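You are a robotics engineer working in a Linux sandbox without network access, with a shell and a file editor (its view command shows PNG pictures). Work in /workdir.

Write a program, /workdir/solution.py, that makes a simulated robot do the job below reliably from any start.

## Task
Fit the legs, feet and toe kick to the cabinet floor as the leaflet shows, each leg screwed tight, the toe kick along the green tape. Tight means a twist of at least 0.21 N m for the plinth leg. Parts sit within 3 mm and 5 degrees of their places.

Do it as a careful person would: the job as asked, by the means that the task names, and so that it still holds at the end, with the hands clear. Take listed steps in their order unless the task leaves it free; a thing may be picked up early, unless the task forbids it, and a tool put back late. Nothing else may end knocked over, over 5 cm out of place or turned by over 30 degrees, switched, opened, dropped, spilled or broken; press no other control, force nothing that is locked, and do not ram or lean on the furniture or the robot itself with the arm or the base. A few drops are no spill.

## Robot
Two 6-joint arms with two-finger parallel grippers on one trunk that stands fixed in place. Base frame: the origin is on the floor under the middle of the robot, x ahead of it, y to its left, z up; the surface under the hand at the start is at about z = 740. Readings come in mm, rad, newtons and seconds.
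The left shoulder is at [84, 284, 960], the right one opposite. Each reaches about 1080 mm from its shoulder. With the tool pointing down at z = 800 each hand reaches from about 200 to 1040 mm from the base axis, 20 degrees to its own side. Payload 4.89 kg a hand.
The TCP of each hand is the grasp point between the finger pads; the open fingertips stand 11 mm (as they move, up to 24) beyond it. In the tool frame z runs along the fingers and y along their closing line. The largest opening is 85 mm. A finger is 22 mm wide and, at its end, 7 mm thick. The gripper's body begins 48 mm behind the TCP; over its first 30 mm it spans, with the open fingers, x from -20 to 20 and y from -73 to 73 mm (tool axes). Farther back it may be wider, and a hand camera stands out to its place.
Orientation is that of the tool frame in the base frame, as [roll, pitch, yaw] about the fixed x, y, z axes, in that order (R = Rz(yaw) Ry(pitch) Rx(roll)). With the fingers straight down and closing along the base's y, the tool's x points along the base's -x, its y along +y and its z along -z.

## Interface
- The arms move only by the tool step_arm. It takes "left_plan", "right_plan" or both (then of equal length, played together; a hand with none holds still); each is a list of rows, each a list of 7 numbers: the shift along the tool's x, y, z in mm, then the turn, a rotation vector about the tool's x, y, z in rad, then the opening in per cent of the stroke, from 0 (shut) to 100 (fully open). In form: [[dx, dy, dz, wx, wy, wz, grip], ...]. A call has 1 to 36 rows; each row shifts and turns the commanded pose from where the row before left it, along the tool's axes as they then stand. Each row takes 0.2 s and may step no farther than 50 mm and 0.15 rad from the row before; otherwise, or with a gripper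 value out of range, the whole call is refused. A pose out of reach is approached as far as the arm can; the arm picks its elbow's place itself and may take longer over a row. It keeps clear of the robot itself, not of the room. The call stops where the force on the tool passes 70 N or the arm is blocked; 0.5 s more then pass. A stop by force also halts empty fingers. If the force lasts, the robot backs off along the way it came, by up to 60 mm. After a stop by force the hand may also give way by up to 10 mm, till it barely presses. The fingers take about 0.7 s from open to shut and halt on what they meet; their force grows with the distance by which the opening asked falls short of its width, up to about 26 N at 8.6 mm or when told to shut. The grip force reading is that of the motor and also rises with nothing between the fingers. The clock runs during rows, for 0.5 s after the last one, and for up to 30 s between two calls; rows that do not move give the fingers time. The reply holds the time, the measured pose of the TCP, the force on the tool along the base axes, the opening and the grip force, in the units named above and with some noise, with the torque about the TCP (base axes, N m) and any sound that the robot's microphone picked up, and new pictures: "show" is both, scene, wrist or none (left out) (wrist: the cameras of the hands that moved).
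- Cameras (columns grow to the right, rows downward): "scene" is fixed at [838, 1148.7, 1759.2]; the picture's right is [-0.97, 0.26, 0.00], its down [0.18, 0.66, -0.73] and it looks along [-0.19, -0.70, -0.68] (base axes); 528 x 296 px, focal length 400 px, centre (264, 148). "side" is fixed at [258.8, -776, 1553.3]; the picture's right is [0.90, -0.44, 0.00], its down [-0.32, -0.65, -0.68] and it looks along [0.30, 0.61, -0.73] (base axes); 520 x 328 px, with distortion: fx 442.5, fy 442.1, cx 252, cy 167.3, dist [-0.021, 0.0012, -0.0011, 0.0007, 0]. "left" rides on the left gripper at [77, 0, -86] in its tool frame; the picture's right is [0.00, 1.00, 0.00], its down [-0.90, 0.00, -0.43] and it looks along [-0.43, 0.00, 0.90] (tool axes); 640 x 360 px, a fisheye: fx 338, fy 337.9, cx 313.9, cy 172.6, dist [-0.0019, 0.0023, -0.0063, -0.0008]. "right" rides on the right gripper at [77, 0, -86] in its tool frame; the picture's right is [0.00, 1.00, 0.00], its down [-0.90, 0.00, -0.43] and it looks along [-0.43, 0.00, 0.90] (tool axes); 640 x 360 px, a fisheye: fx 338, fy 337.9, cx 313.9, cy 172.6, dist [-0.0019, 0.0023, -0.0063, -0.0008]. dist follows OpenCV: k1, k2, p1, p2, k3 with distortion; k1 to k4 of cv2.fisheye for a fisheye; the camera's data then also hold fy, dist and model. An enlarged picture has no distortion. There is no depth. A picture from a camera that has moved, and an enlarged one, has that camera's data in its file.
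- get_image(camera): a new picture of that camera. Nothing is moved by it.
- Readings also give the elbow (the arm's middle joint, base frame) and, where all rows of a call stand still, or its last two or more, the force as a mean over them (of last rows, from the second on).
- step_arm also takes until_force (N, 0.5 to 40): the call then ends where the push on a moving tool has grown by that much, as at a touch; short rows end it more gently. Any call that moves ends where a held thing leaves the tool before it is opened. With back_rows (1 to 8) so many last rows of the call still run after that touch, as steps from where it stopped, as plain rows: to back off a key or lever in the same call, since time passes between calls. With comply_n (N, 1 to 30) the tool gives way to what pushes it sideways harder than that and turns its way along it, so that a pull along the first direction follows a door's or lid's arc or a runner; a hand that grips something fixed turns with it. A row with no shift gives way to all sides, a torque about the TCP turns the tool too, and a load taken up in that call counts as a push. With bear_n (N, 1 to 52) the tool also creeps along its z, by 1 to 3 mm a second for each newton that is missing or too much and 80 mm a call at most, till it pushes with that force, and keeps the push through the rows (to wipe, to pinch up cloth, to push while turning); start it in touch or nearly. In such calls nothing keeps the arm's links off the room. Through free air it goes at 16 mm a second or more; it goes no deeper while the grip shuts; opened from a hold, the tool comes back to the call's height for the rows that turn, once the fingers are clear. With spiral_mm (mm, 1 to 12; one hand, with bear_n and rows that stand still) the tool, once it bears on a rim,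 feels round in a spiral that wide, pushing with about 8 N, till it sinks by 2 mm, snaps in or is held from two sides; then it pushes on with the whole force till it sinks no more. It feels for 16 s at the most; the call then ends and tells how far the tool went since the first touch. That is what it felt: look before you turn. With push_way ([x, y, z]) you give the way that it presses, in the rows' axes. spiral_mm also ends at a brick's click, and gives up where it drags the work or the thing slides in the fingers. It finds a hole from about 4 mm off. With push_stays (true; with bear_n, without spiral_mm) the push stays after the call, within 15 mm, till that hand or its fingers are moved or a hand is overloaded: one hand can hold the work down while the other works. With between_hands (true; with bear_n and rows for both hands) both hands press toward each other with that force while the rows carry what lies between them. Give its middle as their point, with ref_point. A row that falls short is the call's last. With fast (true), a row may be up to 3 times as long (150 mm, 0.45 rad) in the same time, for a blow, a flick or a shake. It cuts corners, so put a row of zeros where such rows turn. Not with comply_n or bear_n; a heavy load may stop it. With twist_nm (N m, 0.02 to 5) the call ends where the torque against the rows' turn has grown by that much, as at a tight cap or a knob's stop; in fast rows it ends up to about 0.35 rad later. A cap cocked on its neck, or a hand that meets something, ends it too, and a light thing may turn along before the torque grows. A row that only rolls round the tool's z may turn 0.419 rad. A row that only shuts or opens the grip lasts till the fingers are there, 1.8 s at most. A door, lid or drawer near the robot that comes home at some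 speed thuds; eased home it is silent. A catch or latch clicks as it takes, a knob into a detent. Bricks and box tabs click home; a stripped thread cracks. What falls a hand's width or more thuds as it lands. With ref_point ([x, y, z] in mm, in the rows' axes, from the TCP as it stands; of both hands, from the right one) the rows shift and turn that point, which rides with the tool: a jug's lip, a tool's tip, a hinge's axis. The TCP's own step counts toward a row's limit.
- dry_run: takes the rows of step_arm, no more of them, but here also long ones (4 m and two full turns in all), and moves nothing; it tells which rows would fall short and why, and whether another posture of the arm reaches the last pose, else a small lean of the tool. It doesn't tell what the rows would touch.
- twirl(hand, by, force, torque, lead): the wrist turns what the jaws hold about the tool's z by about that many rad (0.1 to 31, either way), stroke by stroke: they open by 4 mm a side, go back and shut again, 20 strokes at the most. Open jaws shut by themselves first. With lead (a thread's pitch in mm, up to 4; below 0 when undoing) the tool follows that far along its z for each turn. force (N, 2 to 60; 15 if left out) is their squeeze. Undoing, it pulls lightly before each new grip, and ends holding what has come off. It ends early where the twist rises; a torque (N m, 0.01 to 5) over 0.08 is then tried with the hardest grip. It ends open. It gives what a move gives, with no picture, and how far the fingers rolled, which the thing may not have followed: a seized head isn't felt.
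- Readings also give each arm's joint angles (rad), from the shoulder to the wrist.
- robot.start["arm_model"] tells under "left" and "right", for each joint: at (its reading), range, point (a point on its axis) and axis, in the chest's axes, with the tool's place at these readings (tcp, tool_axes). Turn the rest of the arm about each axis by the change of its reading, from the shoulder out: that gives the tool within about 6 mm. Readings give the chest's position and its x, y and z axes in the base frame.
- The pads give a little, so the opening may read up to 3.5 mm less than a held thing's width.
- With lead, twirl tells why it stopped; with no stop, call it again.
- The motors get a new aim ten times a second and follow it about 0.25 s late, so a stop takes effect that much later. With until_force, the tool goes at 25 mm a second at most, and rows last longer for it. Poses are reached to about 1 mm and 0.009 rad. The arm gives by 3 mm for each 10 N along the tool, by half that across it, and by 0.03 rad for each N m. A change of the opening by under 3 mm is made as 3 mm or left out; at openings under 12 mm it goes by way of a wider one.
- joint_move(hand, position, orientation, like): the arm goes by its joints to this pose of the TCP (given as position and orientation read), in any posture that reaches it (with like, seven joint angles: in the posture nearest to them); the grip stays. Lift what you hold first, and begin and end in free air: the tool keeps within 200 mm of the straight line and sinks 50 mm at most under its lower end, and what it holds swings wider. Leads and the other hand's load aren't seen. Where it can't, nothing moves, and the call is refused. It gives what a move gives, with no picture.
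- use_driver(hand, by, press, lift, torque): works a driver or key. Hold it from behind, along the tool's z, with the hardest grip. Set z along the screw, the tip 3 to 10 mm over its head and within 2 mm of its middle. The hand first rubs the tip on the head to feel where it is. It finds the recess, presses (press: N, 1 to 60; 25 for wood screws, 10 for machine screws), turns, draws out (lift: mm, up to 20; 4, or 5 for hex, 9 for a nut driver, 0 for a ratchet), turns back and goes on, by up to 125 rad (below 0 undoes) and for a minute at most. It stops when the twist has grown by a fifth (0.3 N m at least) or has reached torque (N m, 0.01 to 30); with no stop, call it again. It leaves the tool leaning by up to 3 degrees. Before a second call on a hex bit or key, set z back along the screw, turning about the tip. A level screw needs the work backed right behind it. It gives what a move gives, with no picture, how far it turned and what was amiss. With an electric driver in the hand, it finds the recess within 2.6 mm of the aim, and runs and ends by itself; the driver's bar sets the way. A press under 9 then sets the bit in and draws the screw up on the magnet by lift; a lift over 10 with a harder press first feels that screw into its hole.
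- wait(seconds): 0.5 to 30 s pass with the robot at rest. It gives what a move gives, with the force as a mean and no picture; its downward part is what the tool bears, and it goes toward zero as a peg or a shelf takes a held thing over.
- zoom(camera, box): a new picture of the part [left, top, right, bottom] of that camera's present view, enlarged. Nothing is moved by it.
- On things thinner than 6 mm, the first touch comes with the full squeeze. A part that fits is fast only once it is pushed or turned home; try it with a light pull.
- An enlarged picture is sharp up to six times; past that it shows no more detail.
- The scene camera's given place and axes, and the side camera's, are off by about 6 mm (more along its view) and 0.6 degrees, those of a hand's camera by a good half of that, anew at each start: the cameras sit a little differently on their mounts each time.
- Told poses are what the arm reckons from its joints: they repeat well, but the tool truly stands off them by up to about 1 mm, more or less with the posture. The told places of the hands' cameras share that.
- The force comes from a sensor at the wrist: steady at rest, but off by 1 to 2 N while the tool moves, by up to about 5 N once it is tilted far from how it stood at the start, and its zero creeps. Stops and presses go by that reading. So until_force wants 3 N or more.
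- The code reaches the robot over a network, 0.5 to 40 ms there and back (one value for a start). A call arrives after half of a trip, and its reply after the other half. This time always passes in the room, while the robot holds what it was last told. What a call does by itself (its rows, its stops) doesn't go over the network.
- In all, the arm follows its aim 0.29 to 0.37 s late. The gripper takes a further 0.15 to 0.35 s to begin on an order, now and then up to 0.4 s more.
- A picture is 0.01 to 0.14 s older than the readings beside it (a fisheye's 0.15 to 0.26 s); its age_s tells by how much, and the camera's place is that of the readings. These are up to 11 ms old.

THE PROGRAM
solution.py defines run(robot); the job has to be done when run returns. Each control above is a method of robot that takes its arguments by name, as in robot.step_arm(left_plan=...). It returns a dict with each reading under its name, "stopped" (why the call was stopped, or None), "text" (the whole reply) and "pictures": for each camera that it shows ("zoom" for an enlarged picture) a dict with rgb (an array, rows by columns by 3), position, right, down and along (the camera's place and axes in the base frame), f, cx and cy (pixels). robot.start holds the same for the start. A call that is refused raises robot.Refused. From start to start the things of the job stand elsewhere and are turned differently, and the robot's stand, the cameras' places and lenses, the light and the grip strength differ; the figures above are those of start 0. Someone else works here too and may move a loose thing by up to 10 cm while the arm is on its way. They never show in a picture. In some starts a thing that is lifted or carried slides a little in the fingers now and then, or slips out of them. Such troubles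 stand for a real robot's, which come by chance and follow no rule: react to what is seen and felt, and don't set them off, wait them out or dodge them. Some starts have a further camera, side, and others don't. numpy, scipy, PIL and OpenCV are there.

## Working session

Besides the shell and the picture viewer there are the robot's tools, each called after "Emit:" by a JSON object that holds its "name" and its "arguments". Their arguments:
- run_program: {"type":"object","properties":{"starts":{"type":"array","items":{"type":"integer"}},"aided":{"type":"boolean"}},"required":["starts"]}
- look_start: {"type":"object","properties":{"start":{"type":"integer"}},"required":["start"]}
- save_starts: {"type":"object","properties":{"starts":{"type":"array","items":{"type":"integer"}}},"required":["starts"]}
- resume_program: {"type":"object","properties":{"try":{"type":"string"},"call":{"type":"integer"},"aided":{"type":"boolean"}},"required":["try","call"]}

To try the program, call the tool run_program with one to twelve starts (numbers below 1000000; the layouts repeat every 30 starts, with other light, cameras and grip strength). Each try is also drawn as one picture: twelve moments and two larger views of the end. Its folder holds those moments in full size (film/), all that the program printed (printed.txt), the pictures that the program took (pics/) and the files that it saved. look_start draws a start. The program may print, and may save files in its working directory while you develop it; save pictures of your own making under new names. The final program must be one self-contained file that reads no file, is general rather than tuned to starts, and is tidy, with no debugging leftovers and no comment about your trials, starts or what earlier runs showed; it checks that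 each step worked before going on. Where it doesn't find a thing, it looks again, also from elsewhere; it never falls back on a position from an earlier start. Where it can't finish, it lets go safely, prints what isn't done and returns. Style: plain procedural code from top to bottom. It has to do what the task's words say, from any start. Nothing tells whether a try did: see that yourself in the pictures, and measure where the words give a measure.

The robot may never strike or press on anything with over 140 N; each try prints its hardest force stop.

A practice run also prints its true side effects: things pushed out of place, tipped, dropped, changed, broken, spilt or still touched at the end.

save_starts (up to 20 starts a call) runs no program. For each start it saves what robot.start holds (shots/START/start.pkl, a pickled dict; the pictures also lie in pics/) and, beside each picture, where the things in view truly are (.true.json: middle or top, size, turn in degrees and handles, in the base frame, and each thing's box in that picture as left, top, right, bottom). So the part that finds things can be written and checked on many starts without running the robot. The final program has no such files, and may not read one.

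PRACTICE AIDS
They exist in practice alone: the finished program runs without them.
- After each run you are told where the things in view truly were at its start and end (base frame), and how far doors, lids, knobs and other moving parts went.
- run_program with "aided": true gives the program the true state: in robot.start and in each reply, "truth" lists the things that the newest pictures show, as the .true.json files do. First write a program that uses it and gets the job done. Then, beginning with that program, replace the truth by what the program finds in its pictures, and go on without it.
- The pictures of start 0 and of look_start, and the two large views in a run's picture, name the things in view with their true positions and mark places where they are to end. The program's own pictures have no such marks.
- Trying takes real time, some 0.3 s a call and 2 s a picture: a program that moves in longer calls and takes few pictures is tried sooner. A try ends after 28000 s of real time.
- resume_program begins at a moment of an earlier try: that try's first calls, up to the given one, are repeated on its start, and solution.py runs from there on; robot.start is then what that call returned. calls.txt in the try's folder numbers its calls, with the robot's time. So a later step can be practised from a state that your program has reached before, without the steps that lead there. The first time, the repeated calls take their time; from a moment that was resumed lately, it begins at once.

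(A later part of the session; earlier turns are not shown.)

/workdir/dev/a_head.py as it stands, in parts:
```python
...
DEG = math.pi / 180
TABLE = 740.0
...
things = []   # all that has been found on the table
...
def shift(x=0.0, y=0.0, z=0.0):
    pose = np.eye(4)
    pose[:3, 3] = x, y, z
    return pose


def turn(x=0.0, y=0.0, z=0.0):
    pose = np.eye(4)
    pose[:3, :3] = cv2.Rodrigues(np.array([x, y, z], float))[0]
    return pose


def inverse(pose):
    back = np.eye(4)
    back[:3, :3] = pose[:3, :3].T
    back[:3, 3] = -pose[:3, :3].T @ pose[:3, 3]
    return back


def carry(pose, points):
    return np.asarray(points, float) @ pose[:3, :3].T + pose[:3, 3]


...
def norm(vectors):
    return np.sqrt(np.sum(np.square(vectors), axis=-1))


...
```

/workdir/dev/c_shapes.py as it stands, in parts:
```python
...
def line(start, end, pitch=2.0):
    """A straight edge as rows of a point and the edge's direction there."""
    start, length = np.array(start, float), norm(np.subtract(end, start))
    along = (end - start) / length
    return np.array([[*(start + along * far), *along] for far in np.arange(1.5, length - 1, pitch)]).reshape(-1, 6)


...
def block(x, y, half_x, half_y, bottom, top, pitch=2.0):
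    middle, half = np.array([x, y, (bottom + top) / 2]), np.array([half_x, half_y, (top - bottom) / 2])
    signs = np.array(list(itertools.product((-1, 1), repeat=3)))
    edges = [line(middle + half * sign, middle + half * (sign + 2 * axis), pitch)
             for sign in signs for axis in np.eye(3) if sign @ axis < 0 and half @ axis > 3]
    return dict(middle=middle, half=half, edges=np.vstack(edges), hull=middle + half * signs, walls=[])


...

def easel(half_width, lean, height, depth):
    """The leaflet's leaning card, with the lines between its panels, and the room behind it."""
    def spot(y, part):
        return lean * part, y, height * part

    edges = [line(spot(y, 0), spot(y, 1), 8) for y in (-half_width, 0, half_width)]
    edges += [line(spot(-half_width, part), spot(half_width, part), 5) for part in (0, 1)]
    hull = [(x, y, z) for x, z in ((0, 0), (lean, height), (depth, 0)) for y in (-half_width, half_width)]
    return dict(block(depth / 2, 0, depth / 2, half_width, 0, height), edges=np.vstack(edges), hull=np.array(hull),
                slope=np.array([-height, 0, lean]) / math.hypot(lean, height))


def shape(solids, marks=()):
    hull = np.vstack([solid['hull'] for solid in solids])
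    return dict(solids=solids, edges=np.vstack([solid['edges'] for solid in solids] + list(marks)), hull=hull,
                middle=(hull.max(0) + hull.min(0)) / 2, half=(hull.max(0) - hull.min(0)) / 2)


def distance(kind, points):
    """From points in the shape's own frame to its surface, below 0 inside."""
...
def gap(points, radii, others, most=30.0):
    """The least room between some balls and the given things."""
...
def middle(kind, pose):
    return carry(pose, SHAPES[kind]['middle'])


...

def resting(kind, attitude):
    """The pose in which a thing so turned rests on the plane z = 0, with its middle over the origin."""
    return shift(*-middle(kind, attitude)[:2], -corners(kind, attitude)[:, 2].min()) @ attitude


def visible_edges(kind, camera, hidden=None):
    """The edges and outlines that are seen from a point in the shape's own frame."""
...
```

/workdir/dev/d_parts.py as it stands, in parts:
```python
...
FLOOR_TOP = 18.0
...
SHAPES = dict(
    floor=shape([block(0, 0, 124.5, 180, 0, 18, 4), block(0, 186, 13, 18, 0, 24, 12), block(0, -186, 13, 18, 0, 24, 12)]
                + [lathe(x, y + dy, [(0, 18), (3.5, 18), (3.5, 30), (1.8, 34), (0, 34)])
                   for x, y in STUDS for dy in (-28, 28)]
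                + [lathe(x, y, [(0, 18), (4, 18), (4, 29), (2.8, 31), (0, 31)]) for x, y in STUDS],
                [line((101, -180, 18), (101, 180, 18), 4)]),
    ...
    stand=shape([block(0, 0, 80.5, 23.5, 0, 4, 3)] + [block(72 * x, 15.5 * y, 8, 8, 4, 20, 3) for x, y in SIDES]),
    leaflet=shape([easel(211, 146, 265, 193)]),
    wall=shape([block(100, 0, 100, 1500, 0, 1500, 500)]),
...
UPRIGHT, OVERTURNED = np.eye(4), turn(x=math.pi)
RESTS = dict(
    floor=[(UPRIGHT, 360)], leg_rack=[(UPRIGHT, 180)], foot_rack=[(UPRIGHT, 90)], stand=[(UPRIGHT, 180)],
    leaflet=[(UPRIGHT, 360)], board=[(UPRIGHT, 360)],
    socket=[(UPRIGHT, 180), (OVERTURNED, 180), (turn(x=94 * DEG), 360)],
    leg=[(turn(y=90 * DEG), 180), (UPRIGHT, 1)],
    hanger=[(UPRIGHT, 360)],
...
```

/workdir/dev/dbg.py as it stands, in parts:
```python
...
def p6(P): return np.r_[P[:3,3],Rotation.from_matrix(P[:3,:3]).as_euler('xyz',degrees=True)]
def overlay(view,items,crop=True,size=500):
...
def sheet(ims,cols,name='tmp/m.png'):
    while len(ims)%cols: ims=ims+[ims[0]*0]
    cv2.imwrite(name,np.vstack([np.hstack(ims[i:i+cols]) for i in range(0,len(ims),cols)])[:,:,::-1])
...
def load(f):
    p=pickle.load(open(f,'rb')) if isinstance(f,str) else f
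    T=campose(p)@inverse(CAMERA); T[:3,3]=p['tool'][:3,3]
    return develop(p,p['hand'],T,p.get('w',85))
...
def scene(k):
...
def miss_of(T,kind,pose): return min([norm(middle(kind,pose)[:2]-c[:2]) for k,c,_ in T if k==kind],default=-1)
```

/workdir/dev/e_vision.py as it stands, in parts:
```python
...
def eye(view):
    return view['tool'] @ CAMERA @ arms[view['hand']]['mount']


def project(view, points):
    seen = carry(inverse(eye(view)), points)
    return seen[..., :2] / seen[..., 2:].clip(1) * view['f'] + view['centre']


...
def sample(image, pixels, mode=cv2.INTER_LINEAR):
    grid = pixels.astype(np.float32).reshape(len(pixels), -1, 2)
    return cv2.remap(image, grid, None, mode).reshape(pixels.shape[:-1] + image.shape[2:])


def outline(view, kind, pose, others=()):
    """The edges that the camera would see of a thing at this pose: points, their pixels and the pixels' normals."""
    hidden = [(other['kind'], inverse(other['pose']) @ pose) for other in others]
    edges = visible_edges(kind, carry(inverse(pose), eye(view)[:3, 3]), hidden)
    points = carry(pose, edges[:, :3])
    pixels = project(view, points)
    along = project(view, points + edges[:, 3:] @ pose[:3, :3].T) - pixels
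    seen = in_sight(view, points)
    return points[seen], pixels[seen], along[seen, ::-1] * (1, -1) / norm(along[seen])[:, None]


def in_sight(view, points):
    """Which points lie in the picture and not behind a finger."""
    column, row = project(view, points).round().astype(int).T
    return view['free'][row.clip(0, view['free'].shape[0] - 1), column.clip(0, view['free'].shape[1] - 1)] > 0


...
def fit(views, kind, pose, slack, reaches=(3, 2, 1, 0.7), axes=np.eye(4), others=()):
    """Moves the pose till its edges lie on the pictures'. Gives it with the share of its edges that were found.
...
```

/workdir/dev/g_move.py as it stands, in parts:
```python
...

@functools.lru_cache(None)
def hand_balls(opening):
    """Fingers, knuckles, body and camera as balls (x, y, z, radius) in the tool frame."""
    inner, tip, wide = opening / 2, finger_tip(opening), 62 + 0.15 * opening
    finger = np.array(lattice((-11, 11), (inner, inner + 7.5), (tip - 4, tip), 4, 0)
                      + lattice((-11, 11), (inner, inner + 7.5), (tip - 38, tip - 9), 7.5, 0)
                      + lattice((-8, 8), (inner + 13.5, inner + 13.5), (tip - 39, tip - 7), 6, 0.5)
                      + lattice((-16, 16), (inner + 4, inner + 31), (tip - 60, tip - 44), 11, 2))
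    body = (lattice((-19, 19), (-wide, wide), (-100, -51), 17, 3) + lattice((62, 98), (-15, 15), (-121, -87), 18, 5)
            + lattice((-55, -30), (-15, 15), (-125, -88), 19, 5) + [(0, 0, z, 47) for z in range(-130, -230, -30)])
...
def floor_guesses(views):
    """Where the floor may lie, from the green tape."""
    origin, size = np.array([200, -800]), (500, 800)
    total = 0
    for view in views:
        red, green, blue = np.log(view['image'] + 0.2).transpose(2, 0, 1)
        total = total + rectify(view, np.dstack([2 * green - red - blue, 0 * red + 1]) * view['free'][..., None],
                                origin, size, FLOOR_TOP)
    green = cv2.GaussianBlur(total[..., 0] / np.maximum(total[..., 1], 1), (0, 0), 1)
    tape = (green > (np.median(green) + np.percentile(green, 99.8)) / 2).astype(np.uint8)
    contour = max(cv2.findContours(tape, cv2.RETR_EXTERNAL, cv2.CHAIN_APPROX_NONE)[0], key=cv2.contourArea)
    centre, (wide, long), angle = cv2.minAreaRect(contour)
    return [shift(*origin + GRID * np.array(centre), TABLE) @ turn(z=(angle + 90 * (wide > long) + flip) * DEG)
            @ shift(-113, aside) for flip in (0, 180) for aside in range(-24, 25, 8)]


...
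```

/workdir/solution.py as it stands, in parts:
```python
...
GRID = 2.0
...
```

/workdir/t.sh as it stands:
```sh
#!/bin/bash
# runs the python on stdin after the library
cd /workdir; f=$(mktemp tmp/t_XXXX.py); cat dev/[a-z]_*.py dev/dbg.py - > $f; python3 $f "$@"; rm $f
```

```bash
cd /workdir && python3 - <<'E'
s=open('dev/c_shapes.py').read()
s=s.replace('''def resting(kind''','''@functools.lru_cache(None)
def core(kind):
    """Points spread through the body of a shape."""
    form = SHAPES[kind]
    points = form['middle'] + form['half'] * np.random.default_rng(0).uniform(-1, 1, (4000, 3))
    return points[distance(kind, points) < -0.8][:200]


def resting(kind''')
open('dev/c_shapes.py','w').write(s)
s=open('dev/d_parts.py').read()
s=s.replace("board=[(UPRIGHT, 360)]","board=[(UPRIGHT, 180)]")
s+='''
# Half turns that leave a thing's outline nearly as it is.
FLIPS = dict(leg=shift(z=86) @ OVERTURNED, hanger=shift(z=16) @ OVERTURNED, board=turn(z=math.pi))
'''
open('dev/d_parts.py','w').write(s)
s=open('dev/g_move.py').read()
s=s.replace("origin, size, FLOOR_TOP)","origin, 2, size, FLOOR_TOP)").replace("origin + GRID * np.array(centre)","origin + 2 * np.array(centre)")
open('dev/g_move.py','w').write(s)
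E
cat > dev/f_search.py <<'E'


# ---------------------------------------------------------------- finding things in pictures

def edge_field(view, grid):
    """For each pixel, how plainly an edge runs there, as a vector at twice its direction in the table's plane."""
    camera = eye(view)
    scale = view['f'] * -camera[2, 2] / (camera[2, 3] - TABLE)
    image = cv2.GaussianBlur(view['image'], (0, 0), 0.4 * scale)
    across, down = (cv2.Sobel(image, cv2.CV_32F, k, 1 - k, scale=max(1, scale) / 8) for k in (1, 0))
    field = ((down + 1j * across) ** 2).sum(2)
    field = field / (abs(field) + 0.025 ** 2) * np.exp(2j * math.atan2(camera[1, 0], camera[0, 0])) * view['free']
    return cv2.GaussianBlur(np.dstack([field.real, field.imag, view['free']]).astype(np.float32), (0, 0), 0.65 * grid * scale)


def chart(views, low, high, grid=2.0):
    """A map of the pictures' edges over a stretch of the table; its layers, one for each height, are made on demand."""
    views = [view for view in views if eye(view)[2, 2] < -0.8] or views
    return dict(views=views, fields=[edge_field(view, grid) for view in views], low=np.array(low, float), grid=grid,
                size=tuple(int(side / grid) for side in np.subtract(high, low)), layers={})


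def rectify(view, image, origin, grid, size, height):
    """The image laid out on a level plane at this height over the table; columns run along x, rows along y."""
    plane = np.array([[grid, 0, origin[0]], [0, grid, origin[1]], [0, 0, TABLE + height], [0, 0, 1]])
    lens = np.array([[view['f'], 0, view['centre'][0], 0], [0, view['f'], view['centre'][1], 0], [0, 0, 1, 0]])
    return cv2.warpPerspective(image, lens @ inverse(eye(view)) @ plane, size, flags=cv2.INTER_LINEAR | cv2.WARP_INVERSE_MAP)


def layer(area, height):
    if height not in area['layers']:
        total = sum(rectify(view, field, area['low'], area['grid'], area['size'], height)
                    for view, field in zip(area['views'], area['fields']))
        area['layers'][height] = total[..., :2] / np.maximum(total[..., 2:], 1.5)
    return area['layers'][height]


def likeness(area, kind, pose):
    """How well the thing's edges match the map, for each place of its middle."""
    camera = np.array([0, 0, 450.0])
    edges = visible_edges(kind, carry(inverse(pose), camera))
    points, along = carry(pose, edges[:, :3]), edges[:, 3:] @ pose[:3, :3].T
    heights = np.round(points[:, 2] / 4).astype(int)
    along = along - (camera - points) * (along[:, 2] / (camera - points)[:, 2])[:, None]
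    double = 2 * np.arctan2(along[:, 1], along[:, 0])
    cells = np.round(points[:, :2] / area['grid']).astype(int)
    reach, total, count = abs(cells).max(), 0, 0
    for height in np.unique(heights):
        here = heights == height
        if here.mean() > 0.06:
            stamp = np.zeros((2 * reach + 1, 2 * reach + 1, 2), np.float32)
            np.add.at(stamp, (cells[here, 1] + reach, cells[here, 0] + reach),
                      np.stack([np.cos(double[here]), np.sin(double[here])], 1))
            wide = cv2.copyMakeBorder(layer(area, 4 * height), *[reach] * 4, cv2.BORDER_CONSTANT)
            total, count = total + cv2.matchTemplate(wide, stamp, cv2.TM_CCORR), count + here.sum()
    return total / count


def guesses(area, kind, heights):
    """The likeliest poses on the map for each way in which the thing can rest, the best first."""
    found = []
    step = min(15, 1.3 * area['grid'] / SHAPES[kind]['half'].max() / DEG * 2)
    for (attitude, period), height in itertools.product(RESTS[kind], heights):
        poses = [shift(z=height) @ turn(z=yaw * DEG) @ resting(kind, attitude) for yaw in np.arange(0, period, step)]
        best, which = np.zeros(area['size'][::-1], np.float32), np.zeros(area['size'][::-1], int)
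        for number, pose in enumerate(poses):
            score = likeness(area, kind, pose)
            which[score > best] = number
            best = np.maximum(best, score)
        for row, column in np.argwhere((best == cv2.dilate(best, np.ones((9, 9)))) & (best > 0.12)):
            place = area['low'] + area['grid'] * np.array([column, row])
            found.append((best[row, column], shift(*place, TABLE) @ poses[which[row, column]]))
    return sorted(found, key=lambda guess: -guess[0])


def best_views(views, kind, pose, count=4):
    points = carry(pose, core(kind)[:40])
    worth = [in_sight(view, points).mean() - norm(eye(view)[:2, 3] - points.mean(0)[:2]) / 2000 for view in views]
    return [views[k] for k in np.argsort(worth)[::-1][:count] if worth[k] > min(0.2, max(worth) - 0.01)]


def colour(views, kind, pose):
    """Brightness and redness of what the pictures show there, against the table's."""
    points = carry(pose, core(kind))
    red, green, _ = np.vstack([sample(view['image'], project(view, points))[in_sight(view, points)]
                               for view in views] + [np.ones(3)]).T.clip(0.05) ** 2
    return np.median(green), np.median(red / green)


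def overlaps(kind, pose, others):
    points = carry(pose, core(kind))
    return any(norm(middle(kind, pose) - middle(other['kind'], other['pose'])) < 20
               or np.mean(distance(other['kind'], carry(inverse(other['pose']), points)) < 0) > 0.08
               for other in others if gap(points[:30], 0, [other]) < 10)
E
cat > tmp/d1.py <<'E'
for k in map(int,sys.argv[1:]):
    V,T=scene(k); t=time.time()
    fine=chart(V,(230,-770),(1130,730)); coarse=chart(V,(230,-770),(1250,730),4); print('scene',k)
    for kind,n in (('leaflet',1),('leg_rack',1),('foot_rack',1),('board',1),('stand',1),('socket',4),('hanger',2),('leg',4),('foot',4)):
        t=time.time(); G=guesses(coarse if kind in('leaflet','board','leg_rack','foot_rack') else fine,kind,(0,))[:150]; t=time.time()-t
        G=list(itertools.islice((g for g in G if not overlaps(kind,g[1],things)),n+6))
        R=[]
        for s,P in G:
            B=best_views(V,kind,P)
            Q,sh=max((fit(B,kind,P@f,(3,3,2 if kind in('board','foot') else .01,*[3 if kind=='foot' else .01]*2,8),(5,3,2,1.2),others=things) for f in [np.eye(4)]+([FLIPS[kind]] if kind in FLIPS else [])),key=lambda r:r[1])
            R.append((sh,s,miss_of(T,kind,Q),Q,colour(B,kind,Q)))
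        R.sort(key=lambda r:-r[0])
        print(' ',kind,round(t,1),' '.join(f"{'*' if 0<=m<12 else ''}{sh:.2f}/{s:.2f}({c[0]:.2f},{c[1]:.2f})" for sh,s,m,Q,c in R[:n+3]),p6(inverse(things[0]['pose'])@R[0][3]) if n==1 else '')
        things+= [dict(kind=kind,pose=r[3]) for r in R[:n]]
E
export OMP_NUM_THREADS=1; time (./t.sh 1 4 < tmp/d1.py > tmp/o1 & ./t.sh 20 21 < tmp/d1.py > tmp/o2; wait); cat tmp/o1 tmp/o2
```

```text
scene 1
  leaflet 2.2 0.90/0.26(1.00,0.97) 0.83/0.26(0.98,0.96) 0.68/0.26(0.94,1.01) 0.66/0.25(0.82,1.01) [489.57 518.62   0.01  -0.    -0.     0.01]
  leg_rack 0.3 *0.49/0.44(0.70,1.13) 0.37/0.12(0.96,1.01) 0.31/0.15(0.72,1.07) 0.27/0.12(0.76,1.07) [142.38 323.31   0.     0.    -0.     0.13]
  foot_rack 0.2 *0.73/0.37(0.65,1.12) 0.32/0.14(0.67,1.08) 0.32/0.13(0.72,1.10) 0.32/0.14(0.65,1.12) [ 113.4  -307.15    0.     -0.     -0.     90.05]
  board 1.9 *0.87/0.23(0.94,0.98) 0.68/0.24(0.94,0.98) 0.65/0.24(0.95,0.97) 0.50/0.21(0.93,1.01) [  51.08 -440.14    4.09    0.     -0.    -89.99]
  stand 3.2 *0.67/0.29(0.58,1.05) 0.65/0.29(0.42,1.05) 0.62/0.30(0.42,1.05) 0.59/0.29(0.41,1.06) [  52.73 -440.77    0.     -0.     -0.      0.12]
  socket 10.0 *0.83/0.53(0.59,0.95) *0.83/0.52(0.59,0.96) *0.81/0.52(0.57,0.97) *0.63/0.51(0.49,1.00) 0.45/0.42(0.64,1.06) 0.37/0.42(0.44,1.07) 0.36/0.43(0.50,1.06) 
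  hanger 2.2 *0.85/0.64(0.57,1.56) *0.73/0.64(0.63,1.47) 0.62/0.50(0.73,1.36) 0.61/0.52(0.62,1.42) 0.60/0.50(0.61,1.52) 
  leg 3.5 *0.79/0.57(0.38,0.96) *0.78/0.47(0.35,0.99) *0.75/0.56(0.33,0.98) *0.75/0.60(0.33,0.98) 0.43/0.31(0.80,1.08) 0.38/0.31(0.72,1.08) 0.32/0.31(0.77,1.08) 
  foot 5.6 *0.80/0.59(0.70,0.96) *0.78/0.64(0.66,0.97) *0.61/0.63(0.76,1.00) *0.53/0.55(0.80,1.00) *0.43/0.41(0.66,0.97) *0.42/0.35(0.66,0.96) 0.41/0.34(0.53,1.22) 
scene 4
  leaflet 2.1 0.76/0.32(1.03,0.96) 0.48/0.37(0.97,1.01) 0.44/0.32(0.92,1.02) 0.43/0.36(0.96,1.01) [ 491.36 -490.75   -0.02   -0.      0.      0.07]
  leg_rack 0.3 *0.69/0.44(0.69,1.13) 0.31/0.15(0.80,1.07) 0.26/0.20(0.64,1.10) 0.23/0.16(0.90,1.01) [143.49 324.37  -0.02  -0.     0.    -0.15]
  foot_rack 0.2 *0.54/0.34(0.66,1.10) 0.22/0.12(0.66,1.09) 0.16/0.13(0.97,1.00) 0.16/0.12(0.95,1.02) [ 113.27 -308.47    0.      0.      0.     89.96]
  board 1.8 *0.89/0.25(0.90,0.97) 0.52/0.27(0.90,1.03) 0.51/0.27(0.86,1.03) 0.48/0.27(0.84,1.04) [ 128.23 -501.17    0.01   -0.     -0.    -74.54]
  stand 3.2 *0.52/0.39(0.63,1.10) 0.44/0.24(0.80,1.07) 0.43/0.25(0.68,1.09) 0.42/0.23(0.65,1.09) [  51.88 -440.1     0.01   -0.      0.      0.05]
  socket 9.5 *0.87/0.56(0.59,0.94) *0.86/0.53(0.57,0.93) *0.85/0.57(0.55,0.95) *0.77/0.55(0.52,0.95) 0.43/0.49(0.81,1.03) 0.40/0.49(0.85,1.05) 0.38/0.49(0.87,1.03) 
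  hanger 2.2 *0.81/0.63(0.61,1.48) *0.80/0.64(0.62,1.44) 0.63/0.51(0.73,1.38) 0.62/0.52(0.66,1.38) 0.60/0.51(0.71,1.38) 
  leg 3.6 *0.94/0.56(0.34,1.04) *0.92/0.57(0.32,0.99) *0.88/0.61(0.35,0.96) *0.78/0.55(0.35,0.95) 0.57/0.47(0.44,1.08) 0.49/0.33(0.43,1.02) 0.42/0.33(0.37,0.96) 
  foot 5.8 *0.84/0.64(0.65,0.96) *0.80/0.64(0.71,0.98) *0.72/0.61(0.74,0.98) *0.45/0.35(0.65,0.96) *0.45/0.36(0.63,0.96) *0.42/0.35(0.65,0.96) *0.34/0.32(0.63,0.96) 
scene 20
  leaflet 2.1 0.51/0.24(0.83,1.05) 0.50/0.33(0.87,1.01) 0.49/0.23(0.98,1.01) 0.47/0.23(0.98,1.01) [266.82  60.34  -0.01   0.    -0.   177.51]
  leg_rack 0.3 0.32/0.18(0.66,1.11) 0.30/0.14(0.75,1.05) 0.29/0.13(0.74,1.09) 0.24/0.18(0.67,1.11) [ 129.49 -309.73    0.     -0.      0.      0.07]
  foot_rack 0.2 0.35/0.20(0.73,1.10) [142.83 329.76  -0.02  -0.     0.    -0.22]
  board 1.9 *0.87/0.21(0.93,0.98) 0.62/0.20(0.93,0.98) 0.34/0.14(0.90,1.05) 0.29/0.13(0.46,1.10) [  -6.31 -500.58    0.95   -0.     -0.   -115.83]
  stand 3.3 *0.62/0.36(0.66,1.10) 0.57/0.29(0.42,1.09) 0.52/0.28(0.42,1.08) 0.52/0.28(0.42,1.08) [  51.95 -439.55    0.01   -0.      0.     -0.36]
  socket 9.9 *0.89/0.53(0.60,0.95) *0.89/0.53(0.61,0.95) *0.86/0.55(0.58,0.99) *0.79/0.57(0.54,0.98) 0.42/0.39(0.42,1.04) 0.39/0.41(0.40,1.07) 0.36/0.38(0.44,1.05) 
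  hanger 2.2 *0.79/0.65(0.66,1.39) 0.64/0.52(0.76,1.31) 0.63/0.51(0.76,1.31) 0.22/0.31(0.75,1.05) 0.22/0.28(0.80,1.00) 
  leg 3.5 *0.93/0.53(0.36,0.97) *0.90/0.55(0.36,0.97) *0.85/0.58(0.37,0.96) 0.49/0.39(0.70,1.12) 0.47/0.31(0.31,1.00) 0.46/0.32(0.34,1.00) 0.45/0.33(0.39,0.99) 
  foot 5.8 *0.84/0.58(0.65,0.98) *0.75/0.60(0.76,0.96) *0.72/0.64(0.78,0.99) *0.41/0.36(0.65,0.98) *0.34/0.33(0.64,0.96) *0.33/0.37(0.75,0.96) *0.32/0.35(0.60,1.00) 
scene 21
  leaflet 2.0 0.56/0.21(0.99,1.00) 0.55/0.21(0.99,1.00) 0.53/0.21(1.00,1.00) 0.52/0.22(0.99,1.00) [-409.48  132.08    0.02    0.      0.      0.  ]
  leg_rack 0.3 *0.74/0.42(0.72,1.11) 0.32/0.15(0.85,1.07) 0.31/0.14(0.81,1.07) 0.29/0.14(0.87,1.07) [143.44 323.99  -0.01   0.     0.    -0.04]
  foot_rack 0.2 *0.64/0.38(0.68,1.12) 0.29/0.15(0.73,1.08) 0.24/0.15(0.88,1.04) [ 113.87 -308.14   -0.      0.     -0.     89.97]
  board 1.9 *0.88/0.20(0.96,0.98) 0.69/0.19(0.96,0.98) 0.68/0.19(0.95,0.98) 0.62/0.18(0.94,0.98) [ -18.98 -494.24   -0.1    -0.      0.    -81.27]
  stand 3.1 *0.56/0.32(0.61,1.11) 0.40/0.21(0.82,1.06) 0.38/0.19(0.65,1.10) 0.38/0.19(0.80,1.08) [  51.89 -439.9    -0.      0.      0.      0.05]
  socket 9.5 *0.88/0.55(0.64,0.96) *0.84/0.53(0.63,0.96) *0.82/0.57(0.52,0.99) *0.70/0.52(0.52,1.00) 0.33/0.41(0.87,1.00) 0.30/0.38(0.82,1.06) 0.28/0.37(0.77,1.10) 
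  hanger 2.2 *0.87/0.62(0.62,1.50) *0.82/0.58(0.68,1.39) 0.64/0.52(0.65,1.46) 0.64/0.52(0.65,1.47) 0.62/0.47(0.77,1.30) 
  leg 3.5 *0.95/0.57(0.36,1.01) *0.84/0.53(0.37,0.99) *0.76/0.53(0.33,1.01) *0.74/0.58(0.37,1.00) 0.50/0.34(0.39,1.01) 0.46/0.32(0.62,1.10) 0.45/0.31(0.44,1.01) 
  foot 5.8 *0.84/0.49(0.67,0.97) *0.81/0.52(0.62,1.01) *0.76/0.50(0.85,1.00) *0.67/0.53(0.77,0.99) 0.45/0.39(0.54,1.28) *0.35/0.29(0.83,1.00) *0.32/0.29(0.57,1.01) 
real	1m28.448s
user	2m53.519s
sys	0m0.943s
```

```bash
cd /workdir && ./t.sh <<'E'
V,T=scene(1)
P=shift(971,-38,740)@shift(-73)
P,s=fit(V,'leaflet',P,(9,9,.01,.01,.01,3),(12,8,5,3,2)); print(p6(P),s)
B=sorted(V,key=lambda v:-len(outline(v,'leaflet',P)[0]))[:6]
sheet([overlay(v,[('leaflet',P)],False,500) for v in B],3)
E
```

```text
[894.89 -41.29 740.     0.     0.    -0.72] 0.42840618973908323
```

View /workdir/tmp/m.png

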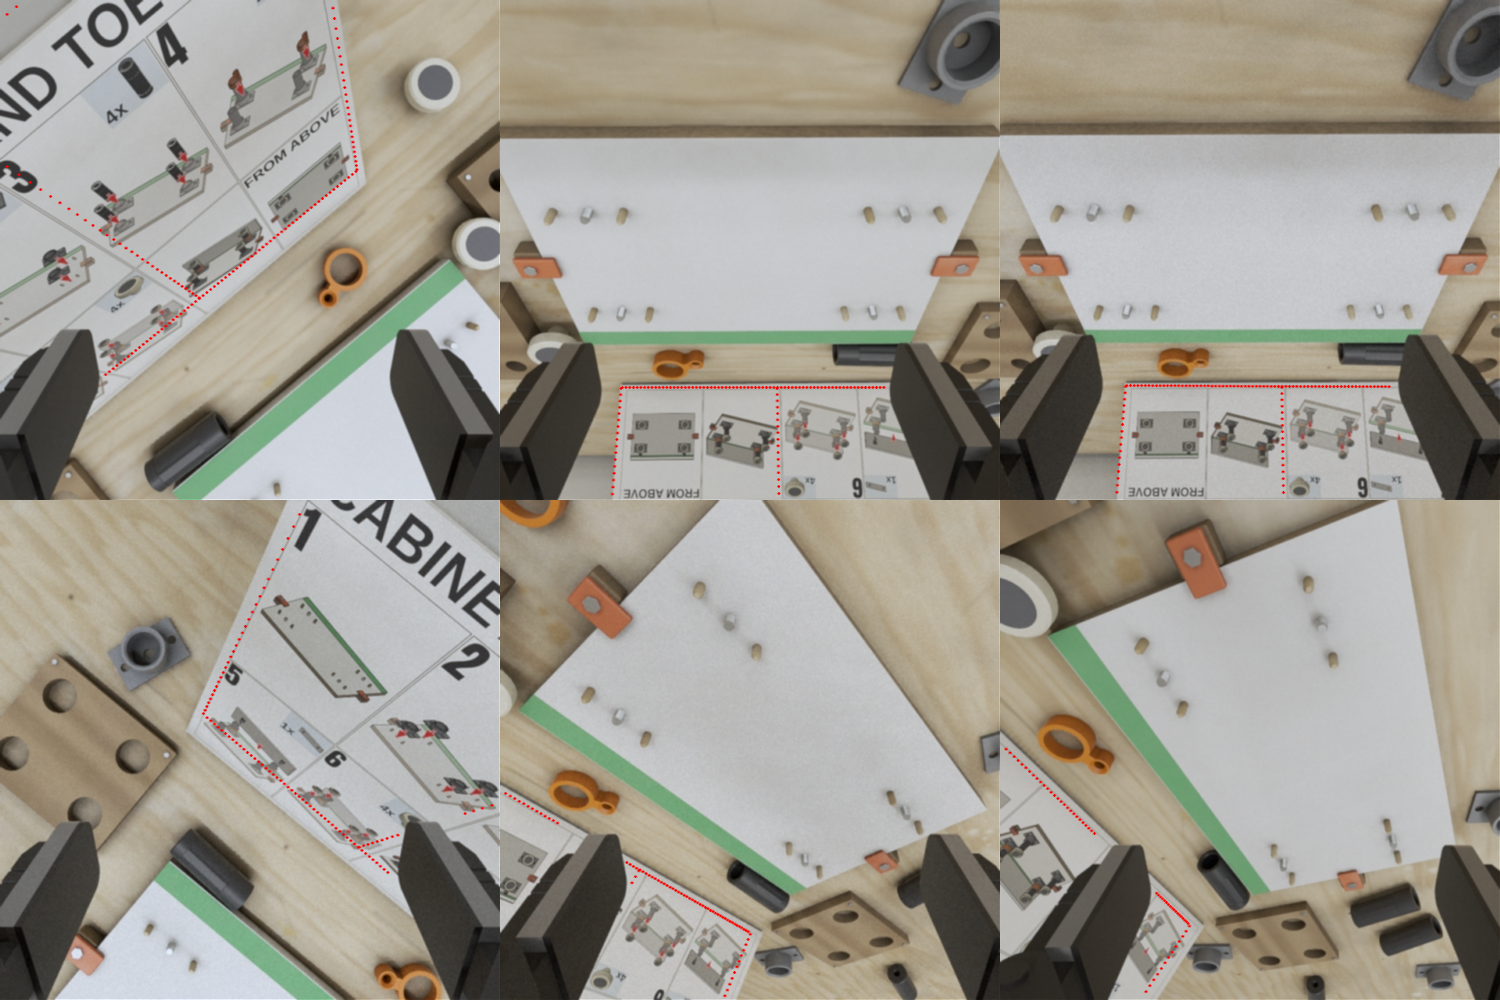

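```bash
cd /workdir && ./t.sh <<'E'
from scipy.optimize import minimize
V,T=scene(1)
ys,ss=np.meshgrid(np.arange(240,-240,-.5),np.arange(330,-20,-.5))
def rect(p,sub=1,blur=0):
    P=shift(p[0],-38,740)@turn(z=p[1]*DEG); a=p[2]*DEG
    pts=carry(P,np.dstack([ss*np.cos(a),ys,ss*np.sin(a)])[::sub,::sub]); out=[]
    for v in V:
        px=project(v,pts); m=sample(v['free'],px,cv2.INTER_NEAREST)
        if m.mean()>.08: out.append((sample(v['image'],px),m))
    return out
def cost(p):
    o=rect(p,3); G=[]
    for im,m in o:
        g=im[...,1]; g=cv2.GaussianBlur(g,(0,0),1)-cv2.GaussianBlur(g,(0,0),4); G.append(g*cv2.erode(m,np.ones((15,15))))
    G=np.array(G); return -(G.sum(0)**2).sum()/(G**2).sum()
p=min(([x,0,a] for x in range(875,900,3) for a in (56,58,60,62)),key=cost)
r=minimize(cost,p,method='Nelder-Mead',options=dict(initial_simplex=np.array(p)+np.vstack([np.zeros(3),np.diag([1,.5,.5])]),maxfev=100)); print(r.x,r.fun)
o=rect(r.x); im=sum(i*m[...,None] for i,m in o)/sum(m for i,m in o).clip(1)[...,None]
im=(im**2*190).clip(0,255).astype(np.uint8)
sheet([im],1)
g=im[...,1].astype(float)
from scipy.signal import find_peaks
pr=np.median(g[150:600],0); print('y',ys[0][find_peaks(-pr,prominence=6)[0]])
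pr=np.median(g[:,100:860],1); print('s',ss[:,0][find_peaks(-pr,prominence=6)[0]])
E
```

```text
[871.04   0.41  59.81] -3.566006660461426
y [ 199.5  128.5  124.5   99.5   26.    25.    -1.   -28.5  -33.   -77.5 -101.5 -136.  -177.5 -185.  -191.5 -201.5 -213.5]
s [275.5 202.  200.5 198.5 144.5  92.   83.5  14.    5. ]
```

View /workdir/tmp/m.png

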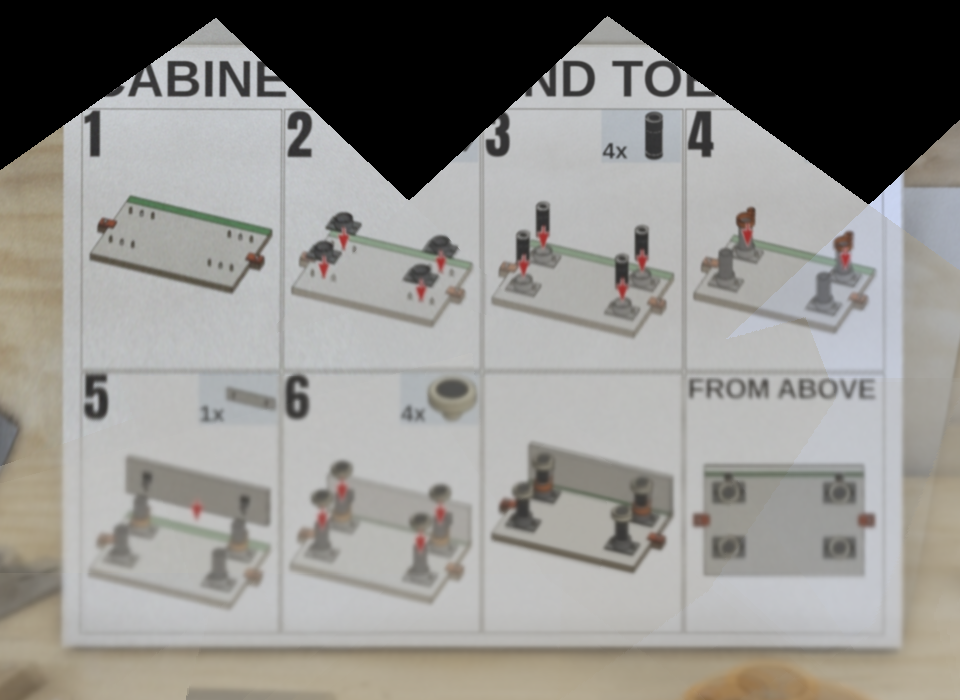

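```bash
cd /workdir && python3 - <<'E'
s=open('dev/c_shapes.py').read()
i=s.index('def easel('); j=s.index('def shape(')
s=s[:i]+'''def easel(columns, rows, lean, depth):
    """A leaning card with the lines between its panels, and the room behind it."""
    up = np.array([math.cos(lean), 0, math.sin(lean)])
    wide, high = np.array([0, columns[-1], 0]), up * rows[-1]
    edges = [line(up * rows[0] + (0, y, 0), up * rows[-2] + (0, y, 0), 8) for y in columns]
    edges += [line(up * row - wide, up * row + wide, 6) for row in rows]
    hull = [corner + side for corner in (0 * up, high, (depth, 0, 0)) for side in (-wide, wide)]
    return dict(block(depth / 2, 0, depth / 2, wide[1], 0, high[2]), edges=np.vstack(edges), hull=np.array(hull),
                slope=np.array([-up[2], 0, up[0]]))


'''+s[j:]
open('dev/c_shapes.py','w').write(s)
s=open('dev/d_parts.py').read()
s=s.replace("easel(211, 146, 265, 193)","easel((-210, -200.5, -100.5, 0, 100.5, 200.5, 210), (6, 144.5, 275.5, 308), 60 * DEG, 197)")
s=s.replace("leaflet=[(UPRIGHT, 360)]","leaflet=[(turn(z=-45 * DEG), 90)]")
s+='''
# How many there are of each, with its least and greatest brightness and redness against the table's.
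KIT = dict(leg_rack=(1, 0.4, 1, 1.04, 1.4), foot_rack=(1, 0.4, 1, 1.04, 1.4), leaflet=(1, 0.6, 1.4, 0.8, 1.04),
           board=(1, 0.7, 1.5, 0.8, 1.04), socket=(4, 0.35, 0.8, 0.8, 1.05), hanger=(2, 0.3, 1, 1.2, 3),
           leg=(4, 0.1, 0.52, 0.8, 1.1), foot=(4, 0.45, 1.4, 0.8, 1.06), stand=(1, 0.3, 1, 0.97, 1.4))
'''
open('dev/d_parts.py','w').write(s)
s=open('dev/f_search.py').read()
s+='''

def has_colour(views, kind, pose):
    bright, red = colour(views, kind, pose)
    return KIT[kind][1] < bright < KIT[kind][2] and KIT[kind][3] < red < KIT[kind][4]


def candidates(area, kind, others, count, heights=(0,)):
    """Poses at which the pictures may show such a thing, with how plainly they do, the best first."""
    found, tried = [], 0
    for score, pose in guesses(area, kind, heights)[:400]:
        taken = [dict(kind=kind, pose=plain) for worth, plain in found if worth > 1.1]
        if overlaps(kind, pose, others + taken) or not has_colour(views := best_views(area['views'], kind, pose), kind, pose):
            continue
        starts = [pose @ shift(y=y) for y in range(-45, 46, 15)] if kind == 'leaflet' else [pose]
        starts += [pose @ FLIPS[kind]] if kind == 'board' else []
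        slack = (5, 5, 1, 4, 4, 8) if kind == 'foot' else (5, 5, 0.2, 0.01, 0.01, 8)
        pose, share = max((fit(views, kind, start, slack, (3 * area['grid'], 4, 2, 1.2), others=others) for start in starts),
                          key=lambda fitted: fitted[1])
        found.append((share + score * area['grid'] / 2, pose))
        if len(found) >= count:
            break
    return sorted(found, key=lambda candidate: -candidate[0])
'''
s=s.replace("found, tried = [], 0","found = []")
open('dev/f_search.py','w').write(s)
s=open('dev/e_vision.py').read()
s=s.replace("""    hidden = [(other['kind'], inverse(other['pose']) @ pose) for other in others]
""","""    sight, size = np.linspace(middle(kind, pose), eye(view)[:3, 3], 20), norm(SHAPES[kind]['half'])
    hidden = [(other['kind'], inverse(other['pose']) @ pose) for other in others if gap(sight, size, [other]) < 0]
""")
open('dev/e_vision.py','w').write(s)
E
cat > tmp/d1.py <<'E'
for k in map(int,sys.argv[1:]):
    V,T=scene(k); t0=time.time()
    fine=chart(V,(230,-770),(1130,730),2.5); coarse=chart(V,(230,-770),(1250,730),4); print('scene',k,end=' ')
    for kind,(n,*_) in KIT.items():
        R=candidates(coarse if kind in('leaflet','board','leg_rack','foot_rack') else fine,kind,things,n+4)
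        A=[]
        for w,P in R:
            if not overlaps(kind,P,[a[2] for a in A]): A.append((w,miss_of(T,kind,P),dict(kind=kind,pose=P)))
        things+=[a[2] for a in A[:n]]
        print(kind[:6],' '.join(f"{'' if 0<=m<6 else '?' if m<0 else '!' if i<n else '~'}{w*100:.0f}" for i,(w,m,_) in enumerate(A[:n+1])),end='; ')
    print(p6(inverse(things[0]['pose'])@things[3]['pose'])[[0,1,5]],round(time.time()-t0),flush=True)
    pickle.dump(things,open(f'tmp/things{k}.pkl','wb'))
E
export OMP_NUM_THREADS=1; time (./t.sh 0 1 2 3 4 5 < tmp/d1.py > tmp/o1 & ./t.sh 20 21 22 23 24 25 < tmp/d1.py > tmp/o2; wait); cat tmp/o1 tmp/o2
```

```text
scene 0 leg_ra 143 ~66; foot_r 153 ~58; leafle ?140 ?101; board !110 ~101; socket 154 153 147 137 ~126; hanger 158 158; leg 152 140 137 133 ~76; foot 155 150 150 140 ~41; stand 89 ~81; [271.07   8.62  -0.02] 20
scene 1 leg_ra 165 ~68; foot_r 153 ~50; leafle ?137 ?94; board 117 ~89; socket 145 145 142 136 ~95; hanger 158 156; leg 143 139 137 132 ~77; foot 153 152 149 146 ~73; stand !91; [231.9   42.71   0.2 ] 20
scene 2 leg_ra 158 ~75; foot_r 159; leafle ?126 ?48; board 90 ~60; socket 151 145 145 134 ~85; hanger 152 151; leg 150 146 140 134 ~99; foot 146 136 128 121 ~47; stand !59 ~52; [218.86 -16.25   3.36] 22
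scene 3 leg_ra 162 ~60; foot_r 146; leafle ?117 ?56; board 92 ~83; socket 153 149 146 144 ~83; hanger 158 154; leg 147 139 136 128 ~89; foot 151 150 147 145 ~49; stand !70 ~60; [237.01  -1.92  -3.51] 21
scene 4 leg_ra 170 ~68; foot_r 144; leafle 131 ~87; board 139 ~105; socket 154 154 149 147 ~93; hanger 153 152; leg 162 153 144 130 ~76; foot 157 155 148 !77 ~51; stand 103 ~73; [241.12  -7.89  -1.37] 21
scene 5 leg_ra 168 ~68; foot_r 159 ~52; leafle ?132 ?59; board 127 ~71; socket 151 149 147 147 ~91; hanger 160 156; leg 150 148 146 135 ~79; foot 151 150 143 124 ~45; stand 100 ~84; [233.69   6.4   -2.41] 21
scene 20 leg_ra 156 ~71; foot_r 171 ~57; leafle ?131 ?59; board 128 ~81; socket 155 153 152 151 ~94; hanger 156 156; leg 151 146 144 134 ~76; foot 148 147 146 143 ~46; stand 95 ~86; [259.39  23.98  -3.2 ] 21
scene 21 leg_ra 157 ~65; foot_r 159; leafle ?116 ?66; board 128 ~69; socket 151 149 148 143 ~100; hanger 162 151; leg 151 142 141 131 ~81; foot 143 141 138 137 ~41; stand 94 ~63; [257.02  -8.59   0.84] 22
scene 22 leg_ra 164 ~77; foot_r 167 ~59; leafle 134 ~96; board 141 ~102; socket 153 150 147 133 ~106; hanger 159 158; leg 155 152 150 137 ~78; foot 154 148 148 145 ~83; stand 100 ~80; [264.67 -11.39  -3.01] 21
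scene 23 leg_ra 167 ~65; foot_r 139; leafle 137 ~73; board 115 ~93; socket 157 152 152 147 ~89; hanger 162 154; leg 159 157 147 134 ~67; foot 155 149 149 149 ~38; stand !82 ~68; [260.63  80.29  -4.95] 21
scene 24 leg_ra 172 ~76; foot_r 147 ~55; leafle ?127 ?55; board 130 ~80; socket 156 148 146 146 ~76; hanger 161 158; leg 153 147 142 140 ~87; foot 149 147 140 133 ~39; stand 98 ~62; [269.05 -69.59   0.16] 22
scene 25 leg_ra 154 ~75; foot_r 160 ~54; leafle ?119 ?66; board 98 ~65; socket 148 145 141 133 ~92; hanger 160 150; leg 142 140 129 !84 ~83; foot 156 153 149 149 ~50; stand !67; [233.72 -12.04   9.04] 22
real	2m10.140s
user	4m14.113s
sys	0m0.993s
```

```bash
cd /workdir && ./t.sh <<'E'
ims=[]
for k,kind,i in ((0,'board',0),(2,'board',0),(3,'stand',0),(4,'foot',3),(25,'leg',3)):
    V,T=scene(k); TH=pickle.load(open(f'tmp/things{k}.pkl','rb')); t=[t for t in TH if t['kind']==kind][i]
    print(k,kind,p6(inverse(TH[0]['pose'])@t['pose']),middle(kind,t['pose']))
    if k==25: t['pose']=shift(870,390,740)
    B=best_views(V,kind,t['pose'],4); B=(B*4)[:4]
    ims+=[overlay(v,[(kind,t['pose'])],True,360) for v in B]
sheet(ims,4)
E
```

```text
0 board [ 456.75 -401.72   -0.02   -0.     -0.   -179.98] [1053.95 -332.24  790.  ]
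2 board [  50.95 -438.76    0.08   -0.     -0.    -89.98] [ 790.01 -459.74  790.06]
3 stand [154.4  -98.51  -0.    -0.    -0.    91.68] [844.57 -79.14 750.  ]
4 foot [507.26 -72.67  10.3    5.95  64.81 178.24] [1081.08  -49.89  757.38]
25 leg [-421.28 -142.27   15.92  -79.48   89.99   10.4 ] [268.03 -78.6  756.  ]
```

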